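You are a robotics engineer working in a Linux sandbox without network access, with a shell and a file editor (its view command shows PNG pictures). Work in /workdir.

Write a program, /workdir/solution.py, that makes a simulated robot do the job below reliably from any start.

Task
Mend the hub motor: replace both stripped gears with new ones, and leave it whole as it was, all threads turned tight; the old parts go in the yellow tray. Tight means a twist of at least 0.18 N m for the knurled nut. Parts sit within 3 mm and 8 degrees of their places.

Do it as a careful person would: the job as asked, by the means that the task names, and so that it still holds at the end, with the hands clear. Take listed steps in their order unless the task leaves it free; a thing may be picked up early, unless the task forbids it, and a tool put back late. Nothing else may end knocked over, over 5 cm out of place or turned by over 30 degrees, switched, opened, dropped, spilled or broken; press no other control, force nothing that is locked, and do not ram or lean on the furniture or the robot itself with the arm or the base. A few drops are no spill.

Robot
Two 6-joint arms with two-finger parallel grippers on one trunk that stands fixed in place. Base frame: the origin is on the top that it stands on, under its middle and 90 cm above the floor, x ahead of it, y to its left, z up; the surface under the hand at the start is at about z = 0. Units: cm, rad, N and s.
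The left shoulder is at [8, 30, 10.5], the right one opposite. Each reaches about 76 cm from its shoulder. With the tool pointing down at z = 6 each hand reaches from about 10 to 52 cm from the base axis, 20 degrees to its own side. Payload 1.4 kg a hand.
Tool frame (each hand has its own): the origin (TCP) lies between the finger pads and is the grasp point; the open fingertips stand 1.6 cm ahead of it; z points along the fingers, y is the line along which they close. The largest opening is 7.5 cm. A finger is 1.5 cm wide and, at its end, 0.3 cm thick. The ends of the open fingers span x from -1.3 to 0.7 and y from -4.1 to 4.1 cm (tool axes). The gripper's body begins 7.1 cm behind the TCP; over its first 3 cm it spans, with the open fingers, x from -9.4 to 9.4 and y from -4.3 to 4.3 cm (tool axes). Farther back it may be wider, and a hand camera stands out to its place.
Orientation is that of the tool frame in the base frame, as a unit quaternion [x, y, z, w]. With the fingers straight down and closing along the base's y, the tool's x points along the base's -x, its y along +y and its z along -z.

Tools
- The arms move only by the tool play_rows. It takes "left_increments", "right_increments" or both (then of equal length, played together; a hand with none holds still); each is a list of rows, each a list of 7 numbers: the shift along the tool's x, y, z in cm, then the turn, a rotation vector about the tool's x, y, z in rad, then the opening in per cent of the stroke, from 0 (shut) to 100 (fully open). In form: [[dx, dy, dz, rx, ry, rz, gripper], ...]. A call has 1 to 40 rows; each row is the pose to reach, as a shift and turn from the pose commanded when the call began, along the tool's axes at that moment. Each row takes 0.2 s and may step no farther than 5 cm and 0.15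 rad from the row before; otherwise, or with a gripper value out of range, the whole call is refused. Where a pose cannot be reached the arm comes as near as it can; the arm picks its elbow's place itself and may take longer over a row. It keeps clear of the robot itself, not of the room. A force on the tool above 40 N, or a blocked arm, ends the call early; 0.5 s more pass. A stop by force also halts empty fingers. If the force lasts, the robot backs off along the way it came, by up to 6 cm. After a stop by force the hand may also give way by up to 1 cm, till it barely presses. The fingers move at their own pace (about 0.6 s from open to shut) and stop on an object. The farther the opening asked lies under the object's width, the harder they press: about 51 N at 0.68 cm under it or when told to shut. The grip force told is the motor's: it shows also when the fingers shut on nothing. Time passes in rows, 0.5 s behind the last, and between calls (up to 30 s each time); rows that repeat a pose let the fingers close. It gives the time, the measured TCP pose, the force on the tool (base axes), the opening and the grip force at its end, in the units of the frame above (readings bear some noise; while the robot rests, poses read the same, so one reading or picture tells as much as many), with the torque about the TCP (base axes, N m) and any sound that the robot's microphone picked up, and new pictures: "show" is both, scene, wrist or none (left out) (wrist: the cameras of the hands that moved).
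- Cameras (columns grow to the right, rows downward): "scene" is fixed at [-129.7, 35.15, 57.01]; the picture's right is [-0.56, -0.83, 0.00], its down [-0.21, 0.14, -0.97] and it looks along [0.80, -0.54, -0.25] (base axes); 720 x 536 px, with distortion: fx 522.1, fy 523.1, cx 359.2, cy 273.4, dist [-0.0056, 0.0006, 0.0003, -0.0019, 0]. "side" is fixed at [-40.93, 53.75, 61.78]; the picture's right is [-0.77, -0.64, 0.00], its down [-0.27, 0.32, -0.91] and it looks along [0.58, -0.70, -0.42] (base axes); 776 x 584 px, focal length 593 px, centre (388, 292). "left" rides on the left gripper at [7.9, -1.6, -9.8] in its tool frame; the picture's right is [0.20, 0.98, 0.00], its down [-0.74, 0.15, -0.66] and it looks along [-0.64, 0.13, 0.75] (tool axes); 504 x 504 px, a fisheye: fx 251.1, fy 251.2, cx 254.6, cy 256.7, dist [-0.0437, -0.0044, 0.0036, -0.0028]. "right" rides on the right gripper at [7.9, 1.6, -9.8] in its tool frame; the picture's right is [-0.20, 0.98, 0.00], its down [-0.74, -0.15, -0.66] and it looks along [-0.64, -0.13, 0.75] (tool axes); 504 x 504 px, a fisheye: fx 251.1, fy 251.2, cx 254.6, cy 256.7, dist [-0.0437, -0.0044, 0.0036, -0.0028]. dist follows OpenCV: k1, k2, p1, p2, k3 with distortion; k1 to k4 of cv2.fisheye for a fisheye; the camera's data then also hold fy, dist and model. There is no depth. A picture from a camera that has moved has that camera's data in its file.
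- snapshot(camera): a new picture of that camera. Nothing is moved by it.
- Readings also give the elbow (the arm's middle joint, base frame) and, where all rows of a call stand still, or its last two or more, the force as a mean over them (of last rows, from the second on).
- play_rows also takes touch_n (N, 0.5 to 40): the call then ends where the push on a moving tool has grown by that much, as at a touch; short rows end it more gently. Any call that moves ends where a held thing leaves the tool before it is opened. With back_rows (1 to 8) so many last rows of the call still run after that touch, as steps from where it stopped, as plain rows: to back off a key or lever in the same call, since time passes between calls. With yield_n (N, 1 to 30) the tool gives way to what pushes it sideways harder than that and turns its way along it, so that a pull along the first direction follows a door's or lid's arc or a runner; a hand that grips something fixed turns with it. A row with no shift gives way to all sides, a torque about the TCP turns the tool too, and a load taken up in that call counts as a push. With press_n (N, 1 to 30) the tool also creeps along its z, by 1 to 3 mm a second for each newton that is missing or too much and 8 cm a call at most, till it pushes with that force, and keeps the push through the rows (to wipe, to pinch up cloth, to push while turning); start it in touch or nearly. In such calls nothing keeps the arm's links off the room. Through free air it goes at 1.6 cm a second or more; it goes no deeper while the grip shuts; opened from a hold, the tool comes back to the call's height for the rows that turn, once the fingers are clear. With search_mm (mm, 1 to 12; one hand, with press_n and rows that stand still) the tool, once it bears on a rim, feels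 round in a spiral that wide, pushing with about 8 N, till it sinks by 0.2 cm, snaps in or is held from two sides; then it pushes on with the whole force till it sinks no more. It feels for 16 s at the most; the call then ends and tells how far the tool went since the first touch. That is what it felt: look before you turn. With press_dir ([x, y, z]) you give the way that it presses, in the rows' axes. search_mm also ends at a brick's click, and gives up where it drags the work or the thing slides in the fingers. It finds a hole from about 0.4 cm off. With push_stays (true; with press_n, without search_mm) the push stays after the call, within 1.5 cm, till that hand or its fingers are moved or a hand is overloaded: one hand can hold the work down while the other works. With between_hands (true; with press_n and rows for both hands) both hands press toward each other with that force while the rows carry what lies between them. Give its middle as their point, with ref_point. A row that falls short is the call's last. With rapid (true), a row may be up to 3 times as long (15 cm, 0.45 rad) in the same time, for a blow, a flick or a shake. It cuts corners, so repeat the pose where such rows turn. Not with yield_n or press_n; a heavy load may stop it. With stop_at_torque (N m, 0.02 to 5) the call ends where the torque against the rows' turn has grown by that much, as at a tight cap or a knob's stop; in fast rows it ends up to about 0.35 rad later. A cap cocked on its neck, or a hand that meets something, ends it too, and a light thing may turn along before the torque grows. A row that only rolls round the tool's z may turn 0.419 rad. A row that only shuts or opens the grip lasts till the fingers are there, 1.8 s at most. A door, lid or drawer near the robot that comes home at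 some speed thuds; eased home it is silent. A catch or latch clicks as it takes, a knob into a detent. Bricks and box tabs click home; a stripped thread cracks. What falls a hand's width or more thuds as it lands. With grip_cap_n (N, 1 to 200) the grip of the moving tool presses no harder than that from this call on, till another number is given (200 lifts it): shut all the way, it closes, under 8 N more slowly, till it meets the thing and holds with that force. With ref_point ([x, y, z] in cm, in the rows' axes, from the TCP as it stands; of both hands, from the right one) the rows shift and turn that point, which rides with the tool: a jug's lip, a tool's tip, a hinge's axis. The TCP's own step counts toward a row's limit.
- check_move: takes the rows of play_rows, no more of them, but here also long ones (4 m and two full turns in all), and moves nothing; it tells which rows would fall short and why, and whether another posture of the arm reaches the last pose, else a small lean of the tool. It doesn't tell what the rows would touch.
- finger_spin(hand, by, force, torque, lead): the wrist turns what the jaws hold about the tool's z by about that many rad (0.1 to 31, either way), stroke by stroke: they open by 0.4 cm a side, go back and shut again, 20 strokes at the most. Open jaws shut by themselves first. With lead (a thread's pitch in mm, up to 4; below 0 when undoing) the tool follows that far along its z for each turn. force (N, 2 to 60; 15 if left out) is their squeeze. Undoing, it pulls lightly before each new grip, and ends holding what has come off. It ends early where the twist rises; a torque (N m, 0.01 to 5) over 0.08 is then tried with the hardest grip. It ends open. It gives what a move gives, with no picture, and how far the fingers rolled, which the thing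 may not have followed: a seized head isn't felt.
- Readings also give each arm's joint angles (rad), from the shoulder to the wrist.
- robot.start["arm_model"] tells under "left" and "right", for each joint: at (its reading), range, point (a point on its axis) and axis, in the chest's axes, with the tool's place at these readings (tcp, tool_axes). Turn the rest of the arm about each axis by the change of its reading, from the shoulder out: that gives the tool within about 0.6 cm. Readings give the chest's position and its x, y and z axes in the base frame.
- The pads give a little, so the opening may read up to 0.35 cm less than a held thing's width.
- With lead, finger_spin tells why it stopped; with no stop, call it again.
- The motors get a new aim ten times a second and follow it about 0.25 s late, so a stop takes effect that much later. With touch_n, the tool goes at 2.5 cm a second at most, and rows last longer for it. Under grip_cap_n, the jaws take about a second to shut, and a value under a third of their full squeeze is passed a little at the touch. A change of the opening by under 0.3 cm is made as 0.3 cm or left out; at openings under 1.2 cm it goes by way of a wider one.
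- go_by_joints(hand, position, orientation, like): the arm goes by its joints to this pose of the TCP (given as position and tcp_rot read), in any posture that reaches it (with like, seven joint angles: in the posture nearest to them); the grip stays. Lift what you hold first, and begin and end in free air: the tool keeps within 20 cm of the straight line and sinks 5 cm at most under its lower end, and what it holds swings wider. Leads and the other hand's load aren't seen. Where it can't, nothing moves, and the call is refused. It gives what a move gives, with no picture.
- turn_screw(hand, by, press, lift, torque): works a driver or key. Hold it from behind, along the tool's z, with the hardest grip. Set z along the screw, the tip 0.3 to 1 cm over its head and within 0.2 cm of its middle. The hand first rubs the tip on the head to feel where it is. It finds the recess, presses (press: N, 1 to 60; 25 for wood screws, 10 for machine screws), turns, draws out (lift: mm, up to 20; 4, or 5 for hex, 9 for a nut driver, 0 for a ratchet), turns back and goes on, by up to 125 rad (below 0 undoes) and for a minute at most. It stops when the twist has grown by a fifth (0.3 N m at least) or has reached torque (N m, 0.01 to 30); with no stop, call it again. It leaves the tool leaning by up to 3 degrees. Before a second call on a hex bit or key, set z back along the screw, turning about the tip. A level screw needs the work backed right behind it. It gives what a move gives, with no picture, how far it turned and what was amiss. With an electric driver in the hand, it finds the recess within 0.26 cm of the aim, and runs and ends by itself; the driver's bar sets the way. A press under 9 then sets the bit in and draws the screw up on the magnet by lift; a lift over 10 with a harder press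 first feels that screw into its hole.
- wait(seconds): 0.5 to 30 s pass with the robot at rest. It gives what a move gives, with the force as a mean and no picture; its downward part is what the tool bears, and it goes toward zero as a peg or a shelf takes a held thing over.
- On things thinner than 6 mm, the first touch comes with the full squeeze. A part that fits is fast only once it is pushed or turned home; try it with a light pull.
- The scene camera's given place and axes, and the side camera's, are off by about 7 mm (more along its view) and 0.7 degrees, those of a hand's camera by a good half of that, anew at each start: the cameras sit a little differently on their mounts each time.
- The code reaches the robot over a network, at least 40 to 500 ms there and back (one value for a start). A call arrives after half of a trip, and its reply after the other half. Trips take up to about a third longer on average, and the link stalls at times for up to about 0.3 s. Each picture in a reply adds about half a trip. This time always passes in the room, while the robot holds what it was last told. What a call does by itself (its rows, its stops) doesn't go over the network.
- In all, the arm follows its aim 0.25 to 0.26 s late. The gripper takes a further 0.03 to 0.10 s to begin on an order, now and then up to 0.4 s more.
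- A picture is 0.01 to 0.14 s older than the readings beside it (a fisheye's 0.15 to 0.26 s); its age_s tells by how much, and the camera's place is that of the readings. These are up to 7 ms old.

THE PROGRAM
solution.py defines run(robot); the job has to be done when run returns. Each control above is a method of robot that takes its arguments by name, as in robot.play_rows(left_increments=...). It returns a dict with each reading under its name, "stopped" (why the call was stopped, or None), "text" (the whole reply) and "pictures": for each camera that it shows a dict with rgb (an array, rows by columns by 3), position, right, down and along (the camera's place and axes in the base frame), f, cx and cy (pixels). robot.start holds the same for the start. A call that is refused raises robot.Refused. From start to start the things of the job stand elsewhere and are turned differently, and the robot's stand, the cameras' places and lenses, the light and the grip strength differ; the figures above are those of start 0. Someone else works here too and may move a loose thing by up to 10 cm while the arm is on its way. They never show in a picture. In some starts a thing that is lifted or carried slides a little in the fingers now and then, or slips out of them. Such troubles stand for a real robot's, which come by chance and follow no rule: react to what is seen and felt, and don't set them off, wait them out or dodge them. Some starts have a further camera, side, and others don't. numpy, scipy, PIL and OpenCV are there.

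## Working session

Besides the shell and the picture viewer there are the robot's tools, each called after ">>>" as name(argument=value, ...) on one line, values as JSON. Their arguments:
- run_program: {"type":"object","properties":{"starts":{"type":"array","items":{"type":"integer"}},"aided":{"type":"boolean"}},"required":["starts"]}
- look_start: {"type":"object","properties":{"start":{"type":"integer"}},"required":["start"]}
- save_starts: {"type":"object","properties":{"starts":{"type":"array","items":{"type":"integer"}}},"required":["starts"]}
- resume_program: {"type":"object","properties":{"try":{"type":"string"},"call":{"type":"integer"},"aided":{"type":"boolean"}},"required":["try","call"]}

Start 0 reads:
time_s: 0.0
left_position: [30.48, 29.71, 13.28]
left_tcp_rot: [-0.001, 1.0, -0.002, -0.005]
left_force: [0.4, -0.9, 0.1]
left_ft_torque: [-0.01, 0.03, -0.03]
left_width: 7.5
left_grasp_force: 0.0
left_joint angles: [0.009, 0.072, 0.0, 1.721, 1.358, 1.567, 0.009]
left_elbow: [9.89, 29.98, 36.79]
right_position: [39.83, -29.69, 12.17]
right_tcp_rot: [0.001, 1.0, 0.002, -0.01]
right_force: [-0.2, -0.2, 0.1]
right_ft_torque: [-0.02, 0.01, -0.05]
right_width: 7.5
right_grasp_force: 0.1
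right_joint angles: [0.007, 0.452, 0.0, 1.286, 1.424, 1.567, 0.009]
right_elbow: [19.5, -29.87, 34.29]
chest position: [-0.01, -0.01, 10.5]
chest axes: [[1.0, 0.0, 0.0], [0.0, 1.0, 0.0], [0.0, 0.0, 1.0]]
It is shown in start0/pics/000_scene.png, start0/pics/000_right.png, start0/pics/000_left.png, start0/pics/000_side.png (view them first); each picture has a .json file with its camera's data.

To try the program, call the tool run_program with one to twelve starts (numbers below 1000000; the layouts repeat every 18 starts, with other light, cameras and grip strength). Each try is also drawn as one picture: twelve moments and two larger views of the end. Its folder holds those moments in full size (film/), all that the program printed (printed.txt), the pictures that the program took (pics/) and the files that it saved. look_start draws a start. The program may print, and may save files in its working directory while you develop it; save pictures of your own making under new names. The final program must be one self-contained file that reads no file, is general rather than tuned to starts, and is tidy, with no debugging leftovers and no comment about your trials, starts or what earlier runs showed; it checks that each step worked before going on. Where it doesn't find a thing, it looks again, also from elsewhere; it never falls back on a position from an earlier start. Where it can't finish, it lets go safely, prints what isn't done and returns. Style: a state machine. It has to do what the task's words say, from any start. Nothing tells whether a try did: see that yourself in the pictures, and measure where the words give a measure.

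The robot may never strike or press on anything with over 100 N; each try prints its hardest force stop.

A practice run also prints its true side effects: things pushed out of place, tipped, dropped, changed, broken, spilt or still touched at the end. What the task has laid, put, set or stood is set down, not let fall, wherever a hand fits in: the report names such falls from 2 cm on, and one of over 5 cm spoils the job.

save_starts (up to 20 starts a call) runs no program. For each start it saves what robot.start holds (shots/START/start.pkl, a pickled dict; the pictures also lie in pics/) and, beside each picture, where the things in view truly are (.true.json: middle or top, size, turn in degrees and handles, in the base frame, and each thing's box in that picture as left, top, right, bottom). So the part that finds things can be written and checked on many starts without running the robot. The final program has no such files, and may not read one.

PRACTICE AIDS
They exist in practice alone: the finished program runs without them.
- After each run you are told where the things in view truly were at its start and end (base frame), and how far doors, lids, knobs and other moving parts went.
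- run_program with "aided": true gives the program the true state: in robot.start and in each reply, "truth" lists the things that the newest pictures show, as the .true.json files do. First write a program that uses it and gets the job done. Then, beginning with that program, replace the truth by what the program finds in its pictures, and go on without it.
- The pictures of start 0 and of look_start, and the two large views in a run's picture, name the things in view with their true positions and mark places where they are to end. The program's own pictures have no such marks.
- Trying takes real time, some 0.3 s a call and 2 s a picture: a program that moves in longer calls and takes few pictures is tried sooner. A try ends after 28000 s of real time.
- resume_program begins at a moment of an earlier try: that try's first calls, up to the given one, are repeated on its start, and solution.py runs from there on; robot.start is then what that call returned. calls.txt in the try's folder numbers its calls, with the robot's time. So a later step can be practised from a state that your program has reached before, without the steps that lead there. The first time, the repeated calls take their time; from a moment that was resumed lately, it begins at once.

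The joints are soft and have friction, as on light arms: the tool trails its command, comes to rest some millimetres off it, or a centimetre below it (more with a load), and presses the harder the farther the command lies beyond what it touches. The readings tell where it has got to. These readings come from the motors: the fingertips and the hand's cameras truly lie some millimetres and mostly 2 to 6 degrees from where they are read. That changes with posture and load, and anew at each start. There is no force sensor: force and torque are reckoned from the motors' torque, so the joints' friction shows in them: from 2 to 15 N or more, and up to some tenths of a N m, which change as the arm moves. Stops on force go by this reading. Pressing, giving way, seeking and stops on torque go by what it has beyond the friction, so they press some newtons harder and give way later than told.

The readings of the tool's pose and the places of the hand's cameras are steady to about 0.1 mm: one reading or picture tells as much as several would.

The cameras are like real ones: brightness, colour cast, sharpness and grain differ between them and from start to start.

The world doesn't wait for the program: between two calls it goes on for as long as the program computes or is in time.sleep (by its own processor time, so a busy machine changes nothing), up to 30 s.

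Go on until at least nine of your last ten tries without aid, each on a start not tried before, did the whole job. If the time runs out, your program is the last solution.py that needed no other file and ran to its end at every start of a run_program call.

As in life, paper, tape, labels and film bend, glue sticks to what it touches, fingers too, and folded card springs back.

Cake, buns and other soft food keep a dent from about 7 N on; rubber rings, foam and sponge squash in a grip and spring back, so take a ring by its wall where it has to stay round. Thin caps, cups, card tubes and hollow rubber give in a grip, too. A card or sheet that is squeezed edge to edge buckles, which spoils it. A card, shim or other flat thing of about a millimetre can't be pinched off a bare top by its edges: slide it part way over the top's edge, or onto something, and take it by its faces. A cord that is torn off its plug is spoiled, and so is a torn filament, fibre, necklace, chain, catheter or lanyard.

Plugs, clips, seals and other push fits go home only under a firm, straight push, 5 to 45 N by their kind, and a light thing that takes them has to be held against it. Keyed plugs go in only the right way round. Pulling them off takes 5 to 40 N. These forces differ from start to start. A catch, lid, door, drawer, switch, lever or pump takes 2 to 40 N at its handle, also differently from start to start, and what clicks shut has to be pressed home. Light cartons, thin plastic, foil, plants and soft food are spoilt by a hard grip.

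```bash
cd /workdir; ls -laR . | head -50; for f in start0/pics/*.json; do echo $f; cat $f; echo; done; nproc; free -g; python3 -V; pip list 2>/dev/null
```

```text
.:
total 16
drwxr-xr-x  4 agent agent 4096 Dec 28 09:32 .
drwxr-xr-x 22 root  root  4096 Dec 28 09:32 ..
drwxr-xr-x  2 agent agent 4096 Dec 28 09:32 pics
drwxr-xr-x  3 agent agent 4096 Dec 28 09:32 start0

./pics:
total 8
drwxr-xr-x 2 agent agent 4096 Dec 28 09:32 .
drwxr-xr-x 4 agent agent 4096 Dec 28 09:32 ..

./start0:
total 12
drwxr-xr-x 3 agent agent 4096 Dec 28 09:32 .
drwxr-xr-x 4 agent agent 4096 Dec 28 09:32 ..
drwxr-xr-x 2 agent agent 4096 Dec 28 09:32 pics

./start0/pics:
total 2124
drwxr-xr-x 2 agent agent   4096 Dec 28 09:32 .
drwxr-xr-x 3 agent agent   4096 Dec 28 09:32 ..
-rw-r--r-- 1 agent agent    272 Jan  1  1970 000_left.json
-rw-r--r-- 1 agent agent 310315 Jan  1  1970 000_left.png
-rw-r--r-- 1 agent agent    272 Jan  1  1970 000_right.json
-rw-r--r-- 1 agent agent 390532 Jan  1  1970 000_right.png
-rw-r--r-- 1 agent agent    276 Jan  1  1970 000_scene.json
-rw-r--r-- 1 agent agent 651751 Jan  1  1970 000_scene.png
-rw-r--r-- 1 agent agent    196 Jan  1  1970 000_side.json
-rw-r--r-- 1 agent agent 790413 Jan  1  1970 000_side.png
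start0/pics/000_left.json
{"position": [22.77, 28.2, 23.11], "right": [-0.2045, 0.9789, 0.0003], "down": [0.7452, 0.1555, 0.6485], "along": [0.6347, 0.1328, -0.7612], "f": 251.1, "cx": 254.6, "cy": 256.7, "fy": 251.2, "dist": [-0.0437, -0.0044, 0.0036, -0.0028], "model": "fisheye", "age_s": 0.198}
start0/pics/000_right.json
{"position": [32.05, -28.06, 22.05], "right": [0.2037, 0.9791, 0.0006], "down": [0.7518, -0.1569, 0.6405], "along": [0.6272, -0.13, -0.768], "f": 251.1, "cx": 254.6, "cy": 256.7, "fy": 251.2, "dist": [-0.0437, -0.0044, 0.0036, -0.0028], "model": "fisheye", "age_s": 0.192}
start0/pics/000_scene.json
{"position": [-129.7, 35.15, 57.01], "right": [-0.5602, -0.8283, 0.0], "down": [-0.2052, 0.1388, -0.9688], "along": [0.8025, -0.5428, -0.2477], "f": 522.1, "cx": 359.2, "cy": 273.4, "fy": 523.1, "dist": [-0.0056, 0.0006, 0.0003, -0.0019, 0], "model": "radial", "age_s": 0.084}
start0/pics/000_side.json
{"position": [-40.93, 53.75, 61.78], "right": [-0.7677, -0.6408, 0.0], "down": [-0.2687, 0.3219, -0.9078], "along": [0.5817, -0.697, -0.4193], "f": 593.4, "cx": 388.0, "cy": 292.0, "age_s": 0.089}
2
               total        used        free      shared  buff/cache   available
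Mem:               3           0           3           0           0           3
Swap:              0           0           0
Python 3.13.15
```

View /workdir/start0/pics/000_scene.png

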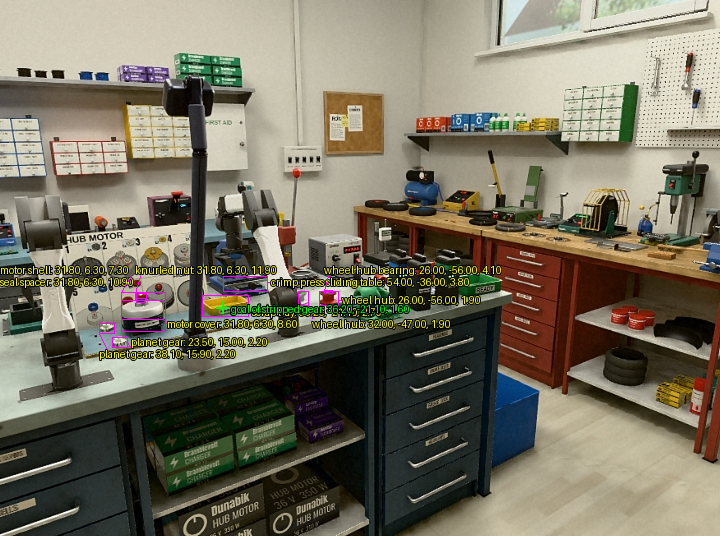

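View /workdir/start0/pics/000_right.png

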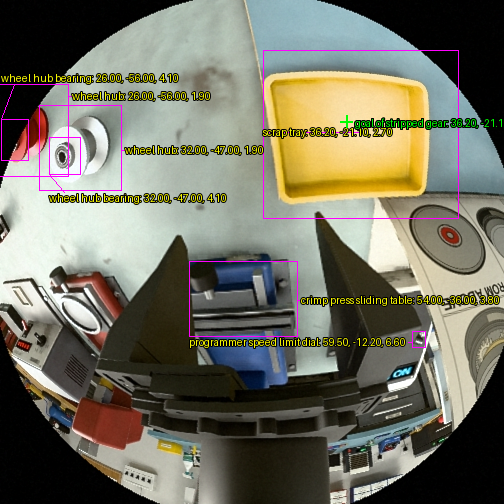

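View /workdir/start0/pics/000_left.png

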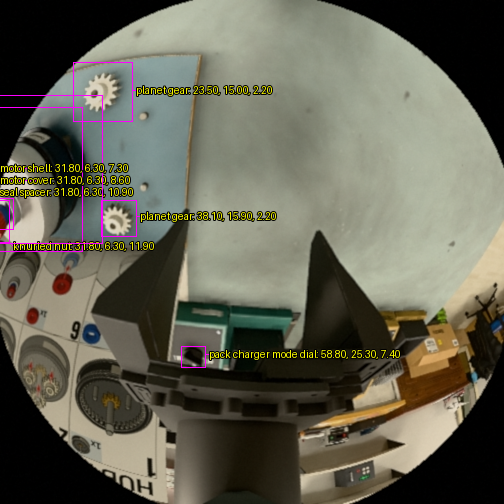

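View /workdir/start0/pics/000_side.png

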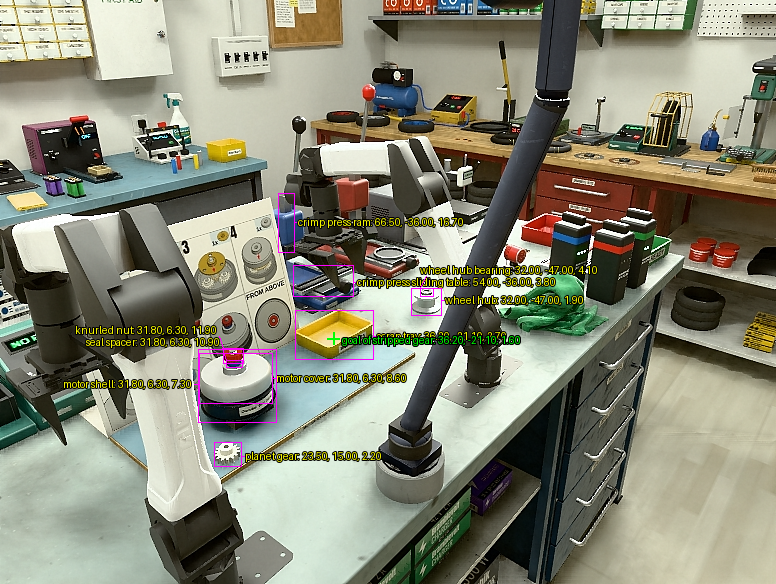

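>>> save_starts(starts=[0,1,2,3,4,5,6,7,8,9,10,11,12,13,14,15,16,17])

```text
shots/0: start.pkl, pics/000_scene.true.json, pics/000_right.true.json, pics/000_left.true.json, pics/000_side.true.json
shots/1: start.pkl, pics/000_scene.true.json, pics/000_right.true.json, pics/000_left.true.json, pics/000_side.true.json
shots/2: start.pkl, pics/000_scene.true.json, pics/000_right.true.json, pics/000_left.true.json, pics/000_side.true.json
shots/3: start.pkl, pics/000_scene.true.json, pics/000_right.true.json, pics/000_left.true.json, pics/000_side.true.json
shots/4: start.pkl, pics/000_scene.true.json, pics/000_right.true.json, pics/000_left.true.json, pics/000_side.true.json
shots/5: start.pkl, pics/000_scene.true.json, pics/000_right.true.json, pics/000_left.true.json, pics/000_side.true.json
shots/6: start.pkl, pics/000_scene.true.json, pics/000_right.true.json, pics/000_left.true.json, pics/000_side.true.json
shots/7: start.pkl, pics/000_scene.true.json, pics/000_right.true.json, pics/000_left.true.json, pics/000_side.true.json
shots/8: start.pkl, pics/000_scene.true.json, pics/000_right.true.json, pics/000_left.true.json, pics/000_side.true.json
shots/9: start.pkl, pics/000_scene.true.json, pics/000_right.true.json, pics/000_left.true.json, pics/000_side.true.json
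shots/10: start.pkl, pics/000_scene.true.json, pics/000_right.true.json, pics/000_left.true.json, pics/000_side.true.json
shots/11: start.pkl, pics/000_scene.true.json, pics/000_right.true.json, pics/000_left.true.json, pics/000_side.true.json
shots/12: start.pkl, pics/000_scene.true.json, pics/000_right.true.json, pics/000_left.true.json, pics/000_side.true.json
shots/13: start.pkl, pics/000_scene.true.json, pics/000_right.true.json, pics/000_left.true.json, pics/000_side.true.json
shots/14: start.pkl, pics/000_scene.true.json, pics/000_right.true.json, pics/000_left.true.json, pics/000_side.true.json
shots/15: start.pkl, pics/000_scene.true.json, pics/000_right.true.json, pics/000_left.true.json, pics/000_side.true.json
shots/16: start.pkl, pics/000_scene.true.json, pics/000_right.true.json, pics/000_left.true.json, pics/000_side.true.json
shots/17: start.pkl, pics/000_scene.true.json, pics/000_right.true.json, pics/000_left.true.json, pics/000_side.true.json
```

```bash
cd /workdir; ls -R shots/0; python3 -c "
import pickle,pprint,numpy as np
d=pickle.load(open('shots/0/start.pkl','rb'))
for k,v in d.items():
    if k=='pictures':
        for c,p in v.items():
            print(c,{a:(b if a!='rgb' else b.shape) for a,b in p.items()})
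    else: print(k, ':', v)
"; for c in scene side left right; do cat shots/0/pics/000_$c.true.json; echo; done; python3 -c "
import numpy, scipy, cv2, PIL; print(numpy.__version__, scipy.__version__, cv2.__version__, PIL.__version__)
import matplotlib"
```

```text
shots/0:
pics
start.pkl

shots/0/pics:
000_left.json
000_left.png
000_left.true.json
000_right.json
000_right.png
000_right.true.json
000_scene.json
000_scene.png
000_scene.true.json
000_side.json
000_side.png
000_side.true.json
stopped : None
text : time_s: 0.0
left_position: [30.48, 29.71, 13.28]
left_tcp_rot: [-0.001, 1.0, -0.002, -0.005]
left_force: [0.4, -0.9, 0.1]
left_ft_torque: [-0.01, 0.03, -0.03]
left_width: 7.5
left_grasp_force: 0.0
left_joint angles: [0.009, 0.072, 0.0, 1.721, 1.358, 1.567, 0.009]
left_elbow: [9.89, 29.98, 36.79]
right_position: [39.83, -29.69, 12.17]
right_tcp_rot: [0.001, 1.0, 0.002, -0.01]
right_force: [-0.2, -0.2, 0.1]
right_ft_torque: [-0.02, 0.01, -0.05]
right_width: 7.5
right_grasp_force: 0.1
right_joint angles: [0.007, 0.452, 0.0, 1.286, 1.424, 1.567, 0.009]
right_elbow: [19.5, -29.87, 34.29]
chest position: [-0.01, -0.01, 10.5]
chest axes: [[1.0, 0.0, 0.0], [0.0, 1.0, 0.0], [0.0, 0.0, 1.0]]
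time_s : 0.0
left_position : [30.48, 29.71, 13.28]
left_tcp_rot : [-0.001, 1.0, -0.002, -0.005]
left_force : [0.4, -0.9, 0.1]
left_ft_torque : [-0.01, 0.03, -0.03]
left_width : 7.5
left_grasp_force : 0.0
left_joint angles : [0.009, 0.072, 0.0, 1.721, 1.358, 1.567, 0.009]
left_elbow : [9.89, 29.98, 36.79]
right_position : [39.83, -29.69, 12.17]
right_tcp_rot : [0.001, 1.0, 0.002, -0.01]
right_force : [-0.2, -0.2, 0.1]
right_ft_torque : [-0.02, 0.01, -0.05]
right_width : 7.5
right_grasp_force : 0.1
right_joint angles : [0.007, 0.452, 0.0, 1.286, 1.424, 1.567, 0.009]
right_elbow : [19.5, -29.87, 34.29]
chest position : [-0.01, -0.01, 10.5]
chest axes : [[1.0, 0.0, 0.0], [0.0, 1.0, 0.0], [0.0, 0.0, 1.0]]
scene {'position': array([-129.7 ,   35.15,   57.01]), 'right': array([-0.5602, -0.8283,  0.    ]), 'down': array([-0.2052,  0.1388, -0.9688]), 'along': array([ 0.8025, -0.5428, -0.2477]), 'f': 522.1, 'cx': 359.2, 'cy': 273.4, 'fy': 523.1, 'dist': array([-0.0056,  0.0006,  0.0003, -0.0019,  0.    ]), 'model': 'radial', 'age_s': 0.084, 'rgb': (536, 720, 3)}
right {'position': array([ 32.05, -28.06,  22.05]), 'right': array([2.037e-01, 9.791e-01, 6.000e-04]), 'down': array([ 0.7518, -0.1569,  0.6405]), 'along': array([ 0.6272, -0.13  , -0.768 ]), 'f': 251.1, 'cx': 254.6, 'cy': 256.7, 'fy': 251.2, 'dist': array([-0.0437, -0.0044,  0.0036, -0.0028]), 'model': 'fisheye', 'age_s': 0.192, 'rgb': (504, 504, 3)}
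left {'position': array([22.77, 28.2 , 23.11]), 'right': array([-2.045e-01,  9.789e-01,  3.000e-04]), 'down': array([0.7452, 0.1555, 0.6485]), 'along': array([ 0.6347,  0.1328, -0.7612]), 'f': 251.1, 'cx': 254.6, 'cy': 256.7, 'fy': 251.2, 'dist': array([-0.0437, -0.0044,  0.0036, -0.0028]), 'model': 'fisheye', 'age_s': 0.198, 'rgb': (504, 504, 3)}
side {'position': array([-40.93,  53.75,  61.78]), 'right': array([-0.7677, -0.6408,  0.    ]), 'down': array([-0.2687,  0.3219, -0.9078]), 'along': array([ 0.5817, -0.697 , -0.4193]), 'f': 593.4, 'cx': 388.0, 'cy': 292.0, 'age_s': 0.089, 'rgb': (584, 776, 3)}
arm_model : {'left': {'at': [0.00803, 0.07208, 0.00017, 1.72107, 1.35856, 1.568, 0.00925], 'range': [[-2.58309, 3.01942], [-1.53589, 2.05949], [0.0, 0.0], [0.03491, 3.05433], [-1.53589, 1.53589], [0.03491, 3.10669], [-2.05949, 2.05949]], 'point': [[6.0, 30.0, -4.09], [8.0, 29.98, 0.0], [8.0, 29.98, 0.0], [9.9, 29.97, 26.33], [35.12, 29.76, 26.78], [39.0, 29.73, 19.34], [35.01, 29.75, 15.85]], 'axis': [[0.0, 0.0, -1.0], [0.0081, 1.0, 0.0], [0.0, 0.0, 0.0], [0.0081, 1.0, 0.0], [0.0081, 1.0, 0.0], [0.9999, -0.0081, -0.0102], [0.0103, 0.0027, 0.9999]], 'slides': [False, False, False, False, False, False, False], 'tcp': [30.48, 29.71, 2.8], 'tool_axes': [[-0.9999, -0.0011, 0.0103], [-0.0011, 1.0, -0.0027], [-0.0103, -0.0027, -0.9999]]}, 'right': {'at': [0.00646, 0.45204, 0.0, 1.28543, 1.42419, 1.56678, 0.0082], 'range': [[-2.58309, 3.01942], [-1.53589, 2.05949], [0.0, 0.0], [0.03491, 3.05433], [-1.53589, 1.53589], [0.03491, 3.10669], [-2.05949, 2.05949]], 'point': [[6.0, -30.0, -4.09], [8.0, -29.98, 0.0], [8.0, -29.98, 0.0], [19.53, -29.91, 23.75], [44.69, -29.74, 25.6], [48.49, -29.72, 18.13], [44.47, -29.73, 14.68]], 'axis': [[0.0, 0.0, 1.0], [-0.0065, 1.0, 0.0], [0.0, 0.0,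 0.0], [-0.0065, 1.0, 0.0], [-0.0065, 1.0, 0.0], [-0.9998, -0.0065, 0.02], [-0.02, 0.0039, -0.9998]], 'slides': [False, False, False, False, False, False, False], 'tcp': [39.81, -29.68, 1.67], 'tool_axes': [[-0.9998, 0.0016, 0.0201], [0.0017, 1.0, 0.0039], [-0.02, 0.0039, -0.9998]]}}
{"time_s": 0.0, "things": [{"name": "planet gear", "centre": [23.5, 15.0, 2.2], "size": [3.8, 3.9, 2.0], "yaw": -175.0, "tilt": 0, "foot_top_z": [1.2, 3.2], "box": [112, 337, 127, 347]}, {"name": "planet gear", "centre": [38.1, 15.9, 2.2], "size": [3.8, 3.9, 2.0], "yaw": 86.0, "tilt": 0, "foot_top_z": [1.2, 3.2], "box": [99, 323, 114, 333]}, {"name": "motor cover", "centre": [31.8, 6.3, 8.6], "size": [11.6, 11.6, 3.6], "yaw": -90.0, "tilt": 0, "foot_top_z": [6.8, 10.4], "box": [121, 300, 163, 319]}, {"name": "seal spacer", "centre": [31.8, 6.3, 10.9], "size": [2.4, 2.4, 1.0], "yaw": -90.0, "tilt": 0, "foot_top_z": [10.4, 11.4], "box": [136, 298, 145, 302]}, {"name": "knurled nut", "centre": [31.8, 6.3, 11.9], "size": [3.0, 3.0, 1.1], "yaw": -90.0, "tilt": 0, "foot_top_z": [11.4, 12.5], "box": [135, 293, 146, 300]}, {"name": "yellow tray", "top": [36.2, -21.1, 1.6], "size": [11.8, 8.8], "yaw": -90.0}, {"name": "scrap tray", "centre": [36.2, -21.1, 2.7], "size": [13.0, 10.0, 3.0], "yaw": -90.0, "tilt": 0, "foot_top_z": [1.2, 4.2], "box": [202, 295, 248, 316]}, {"name": "crimp press sliding table", "centre": [54.0, -36.0, 3.8], "handles": [[47.5, -36.0, 4.6]], "moves": "slides", "axis": [-1.0, 0.0, 0.0], "now": 12.0, "shut_open": [0.0, 12.0], "box": [223, 276, 267, 291]}, {"name": "wheel hub bearing", "centre": [32.0, -47.0, 4.1], "moves": "slides", "axis": [0.0, 0.0, -1.0], "now": 0.0, "shut_open": [0.0, 0.7]}, {"name": "wheel hub", "centre": [32.0, -47.0, 1.9], "size": [6.8, 6.8, 3.8], "yaw":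 0.0, "tilt": 0, "foot_top_z": [0.0, 3.8], "box": [298, 291, 308, 305]}, {"name": "motor shell", "centre": [31.8, 6.3, 7.3], "size": [12.4, 12.4, 11.3], "yaw": -90.0, "tilt": 0, "foot_top_z": [1.6, 12.9], "box": [121, 292, 165, 331]}, {"name": "programmer speed limit dial", "centre": [59.5, -12.2, 6.6], "handles": [[59.2, -12.2, 7.3]], "moves": "turns", "axis": [0.3, 0.0, -0.95], "pivot": [59.8, -12.2, 5.6], "now": 0.0, "shut_open": [0.0, 120.0]}, {"name": "crimp press ram", "centre": [66.5, -36.0, 16.7], "moves": "slides", "axis": [0.0, 0.0, -1.0], "now": -0.0, "shut_open": [0.0, 3.6]}, {"name": "pack charger mode dial", "centre": [58.8, 25.3, 7.4], "handles": [[58.6, 25.3, 8.1]], "moves": "turns", "axis": [0.37, 0.0, -0.93], "pivot": [59.2, 25.3, 6.4], "now": 0.0, "shut_open": [0.0, 120.0]}, {"name": "wheel hub bearing", "centre": [26.0, -56.0, 4.1], "moves": "slides", "axis": [0.0, 0.0, -1.0], "now": 0.0, "shut_open": [0.0, 0.7], "box": [324, 290, 332, 293]}, {"name": "wheel hub", "centre": [26.0, -56.0, 1.9], "size": [6.8, 6.8, 3.8], "yaw": 0.0, "tilt": 0, "foot_top_z": [0.0, 3.8], "box": [319, 291, 338, 305]}]}
{"time_s": 0.0, "things": [{"name": "planet gear", "centre": [23.5, 15.0, 2.2], "size": [3.8, 3.9, 2.0], "yaw": -175.0, "tilt": 0, "foot_top_z": [1.2, 3.2], "box": [214, 442, 241, 466]}, {"name": "planet gear", "centre": [38.1, 15.9, 2.2], "size": [3.8, 3.9, 2.0], "yaw": 86.0, "tilt": 0, "foot_top_z": [1.2, 3.2]}, {"name": "motor cover", "centre": [31.8, 6.3, 8.6], "size": [11.6, 11.6, 3.6], "yaw": -90.0, "tilt": 0, "foot_top_z": [6.8, 10.4], "box": [199, 353, 272, 403]}, {"name": "seal spacer", "centre": [31.8, 6.3, 10.9], "size": [2.4, 2.4, 1.0], "yaw": -90.0, "tilt": 0, "foot_top_z": [10.4, 11.4], "box": [226, 360, 242, 367]}, {"name": "knurled nut", "centre":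 [31.8, 6.3, 11.9], "size": [3.0, 3.0, 1.1], "yaw": -90.0, "tilt": 0, "foot_top_z": [11.4, 12.5], "box": [223, 348, 243, 363]}, {"name": "yellow tray", "top": [36.2, -21.1, 1.6], "size": [11.8, 8.8], "yaw": -90.0}, {"name": "scrap tray", "centre": [36.2, -21.1, 2.7], "size": [13.0, 10.0, 3.0], "yaw": -90.0, "tilt": 0, "foot_top_z": [1.2, 4.2], "box": [295, 310, 373, 359]}, {"name": "crimp press sliding table", "centre": [54.0, -36.0, 3.8], "handles": [[47.5, -36.0, 4.6]], "moves": "slides", "axis": [-1.0, 0.0, 0.0], "now": 12.0, "shut_open": [0.0, 12.0], "box": [293, 265, 353, 296]}, {"name": "wheel hub bearing", "centre": [32.0, -47.0, 4.1], "moves": "slides", "axis": [0.0, 0.0, -1.0], "now": 0.0, "shut_open": [0.0, 0.7], "box": [420, 288, 433, 296]}, {"name": "wheel hub", "centre": [32.0, -47.0, 1.9], "size": [6.8, 6.8, 3.8], "yaw": 0.0, "tilt": 0, "foot_top_z": [0.0, 3.8], "box": [411, 288, 441, 315]}, {"name": "motor shell", "centre": [31.8, 6.3, 7.3], "size": [12.4, 12.4, 11.3], "yaw": -90.0, "tilt": 0, "foot_top_z": [1.6, 12.9], "box": [198, 349, 276, 422]}, {"name": "programmer speed limit dial", "centre": [59.5, -12.2, 6.6], "handles": [[59.2, -12.2, 7.3]], "moves": "turns", "axis": [0.3, 0.0, -0.95], "pivot": [59.8, -12.2, 5.6], "now": 0.0, "shut_open": [0.0, 120.0]}, {"name": "crimp press ram", "centre": [66.5, -36.0, 16.7], "moves": "slides", "axis": [0.0, 0.0, -1.0], "now": -0.0, "shut_open": [0.0, 3.6], "box": [278, 193, 294, 252]}, {"name": "pack charger mode dial", "centre": [58.8, 25.3, 7.4], "handles": [[58.6, 25.3, 8.1]], "moves": "turns", "axis": [0.37, 0.0, -0.93], "pivot": [59.2, 25.3, 6.4], "now": 0.0, "shut_open": [0.0, 120.0]}, {"name": "wheel hub bearing", "centre": [26.0, -56.0, 4.1], "moves": "slides", "axis": [0.0, 0.0, -1.0], "now": 0.0, "shut_open":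 [0.0, 0.7]}, {"name": "wheel hub", "centre": [26.0, -56.0, 1.9], "size": [6.8, 6.8, 3.8], "yaw": 0.0, "tilt": 0, "foot_top_z": [0.0, 3.8]}]}
{"time_s": 0.0, "things": [{"name": "planet gear", "centre": [23.5, 15.0, 2.2], "size": [3.8, 3.9, 2.0], "yaw": -175.0, "tilt": 0, "foot_top_z": [1.2, 3.2], "box": [73, 62, 132, 121]}, {"name": "planet gear", "centre": [38.1, 15.9, 2.2], "size": [3.8, 3.9, 2.0], "yaw": 86.0, "tilt": 0, "foot_top_z": [1.2, 3.2], "box": [101, 200, 136, 236]}, {"name": "motor cover", "centre": [31.8, 6.3, 8.6], "size": [11.6, 11.6, 3.6], "yaw": -90.0, "tilt": 0, "foot_top_z": [6.8, 10.4], "box": [-12, 107, 82, 251]}, {"name": "seal spacer", "centre": [31.8, 6.3, 10.9], "size": [2.4, 2.4, 1.0], "yaw": -90.0, "tilt": 0, "foot_top_z": [10.4, 11.4], "box": [-6, 198, 13, 229]}, {"name": "knurled nut", "centre": [31.8, 6.3, 11.9], "size": [3.0, 3.0, 1.1], "yaw": -90.0, "tilt": 0, "foot_top_z": [11.4, 12.5], "box": [-12, 200, 9, 242]}, {"name": "yellow tray", "top": [36.2, -21.1, 1.6], "size": [11.8, 8.8], "yaw": -90.0}, {"name": "scrap tray", "centre": [36.2, -21.1, 2.7], "size": [13.0, 10.0, 3.0], "yaw": -90.0, "tilt": 0, "foot_top_z": [1.2, 4.2]}, {"name": "crimp press sliding table", "centre": [54.0, -36.0, 3.8], "handles": [[47.5, -36.0, 4.6]], "moves": "slides", "axis": [-1.0, 0.0, 0.0], "now": 12.0, "shut_open": [0.0, 12.0]}, {"name": "wheel hub bearing", "centre": [32.0, -47.0, 4.1], "moves": "slides", "axis": [0.0, 0.0, -1.0], "now": 0.0, "shut_open": [0.0, 0.7]}, {"name": "wheel hub", "centre": [32.0, -47.0, 1.9], "size": [6.8, 6.8, 3.8], "yaw": 0.0, "tilt": 0, "foot_top_z": [0.0, 3.8]}, {"name": "motor shell", "centre": [31.8, 6.3, 7.3], "size": [12.4, 12.4, 11.3], "yaw": -90.0, "tilt": 0, "foot_top_z": [1.6, 12.9], "box": [-12, 95, 102, 243]}, {"name":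 "programmer speed limit dial", "centre": [59.5, -12.2, 6.6], "handles": [[59.2, -12.2, 7.3]], "moves": "turns", "axis": [0.3, 0.0, -0.95], "pivot": [59.8, -12.2, 5.6], "now": 0.0, "shut_open": [0.0, 120.0]}, {"name": "crimp press ram", "centre": [66.5, -36.0, 16.7], "moves": "slides", "axis": [0.0, 0.0, -1.0], "now": -0.0, "shut_open": [0.0, 3.6]}, {"name": "pack charger mode dial", "centre": [58.8, 25.3, 7.4], "handles": [[58.6, 25.3, 8.1]], "moves": "turns", "axis": [0.37, 0.0, -0.93], "pivot": [59.2, 25.3, 6.4], "now": 0.0, "shut_open": [0.0, 120.0], "box": [181, 346, 205, 367]}, {"name": "wheel hub bearing", "centre": [26.0, -56.0, 4.1], "moves": "slides", "axis": [0.0, 0.0, -1.0], "now": 0.0, "shut_open": [0.0, 0.7]}, {"name": "wheel hub", "centre": [26.0, -56.0, 1.9], "size": [6.8, 6.8, 3.8], "yaw": 0.0, "tilt": 0, "foot_top_z": [0.0, 3.8]}]}
{"time_s": 0.0, "things": [{"name": "planet gear", "centre": [23.5, 15.0, 2.2], "size": [3.8, 3.9, 2.0], "yaw": -175.0, "tilt": 0, "foot_top_z": [1.2, 3.2]}, {"name": "planet gear", "centre": [38.1, 15.9, 2.2], "size": [3.8, 3.9, 2.0], "yaw": 86.0, "tilt": 0, "foot_top_z": [1.2, 3.2]}, {"name": "motor cover", "centre": [31.8, 6.3, 8.6], "size": [11.6, 11.6, 3.6], "yaw": -90.0, "tilt": 0, "foot_top_z": [6.8, 10.4]}, {"name": "seal spacer", "centre": [31.8, 6.3, 10.9], "size": [2.4, 2.4, 1.0], "yaw": -90.0, "tilt": 0, "foot_top_z": [10.4, 11.4]}, {"name": "knurled nut", "centre": [31.8, 6.3, 11.9], "size": [3.0, 3.0, 1.1], "yaw": -90.0, "tilt": 0, "foot_top_z": [11.4, 12.5]}, {"name": "yellow tray", "top": [36.2, -21.1, 1.6], "size": [11.8, 8.8], "yaw": -90.0}, {"name": "scrap tray", "centre": [36.2, -21.1, 2.7], "size": [13.0, 10.0, 3.0], "yaw": -90.0, "tilt": 0, "foot_top_z": [1.2, 4.2], "box": [263, 50, 458, 218]}, {"name":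 "crimp press sliding table", "centre": [54.0, -36.0, 3.8], "handles": [[47.5, -36.0, 4.6]], "moves": "slides", "axis": [-1.0, 0.0, 0.0], "now": 12.0, "shut_open": [0.0, 12.0], "box": [189, 261, 297, 336]}, {"name": "wheel hub bearing", "centre": [32.0, -47.0, 4.1], "moves": "slides", "axis": [0.0, 0.0, -1.0], "now": 0.0, "shut_open": [0.0, 0.7], "box": [49, 137, 80, 174]}, {"name": "wheel hub", "centre": [32.0, -47.0, 1.9], "size": [6.8, 6.8, 3.8], "yaw": 0.0, "tilt": 0, "foot_top_z": [0.0, 3.8], "box": [39, 105, 121, 190]}, {"name": "motor shell", "centre": [31.8, 6.3, 7.3], "size": [12.4, 12.4, 11.3], "yaw": -90.0, "tilt": 0, "foot_top_z": [1.6, 12.9]}, {"name": "programmer speed limit dial", "centre": [59.5, -12.2, 6.6], "handles": [[59.2, -12.2, 7.3]], "moves": "turns", "axis": [0.3, 0.0, -0.95], "pivot": [59.8, -12.2, 5.6], "now": 0.0, "shut_open": [0.0, 120.0], "box": [412, 331, 425, 347]}, {"name": "crimp press ram", "centre": [66.5, -36.0, 16.7], "moves": "slides", "axis": [0.0, 0.0, -1.0], "now": -0.0, "shut_open": [0.0, 3.6]}, {"name": "pack charger mode dial", "centre": [58.8, 25.3, 7.4], "handles": [[58.6, 25.3, 8.1]], "moves": "turns", "axis": [0.37, 0.0, -0.93], "pivot": [59.2, 25.3, 6.4], "now": 0.0, "shut_open": [0.0, 120.0]}, {"name": "wheel hub bearing", "centre": [26.0, -56.0, 4.1], "moves": "slides", "axis": [0.0, 0.0, -1.0], "now": 0.0, "shut_open": [0.0, 0.7], "box": [1, 119, 28, 160]}, {"name": "wheel hub", "centre": [26.0, -56.0, 1.9], "size": [6.8, 6.8, 3.8], "yaw": 0.0, "tilt": 0, "foot_top_z": [0.0, 3.8], "box": [-3, 84, 68, 176]}]}
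2.3.5 1.16.1 4.12.0 12.3.0Traceback (most recent call last):
  File "<string>", line 3, in <module>
    import matplotlib
ModuleNotFoundError: No module named 'matplotlib'
```

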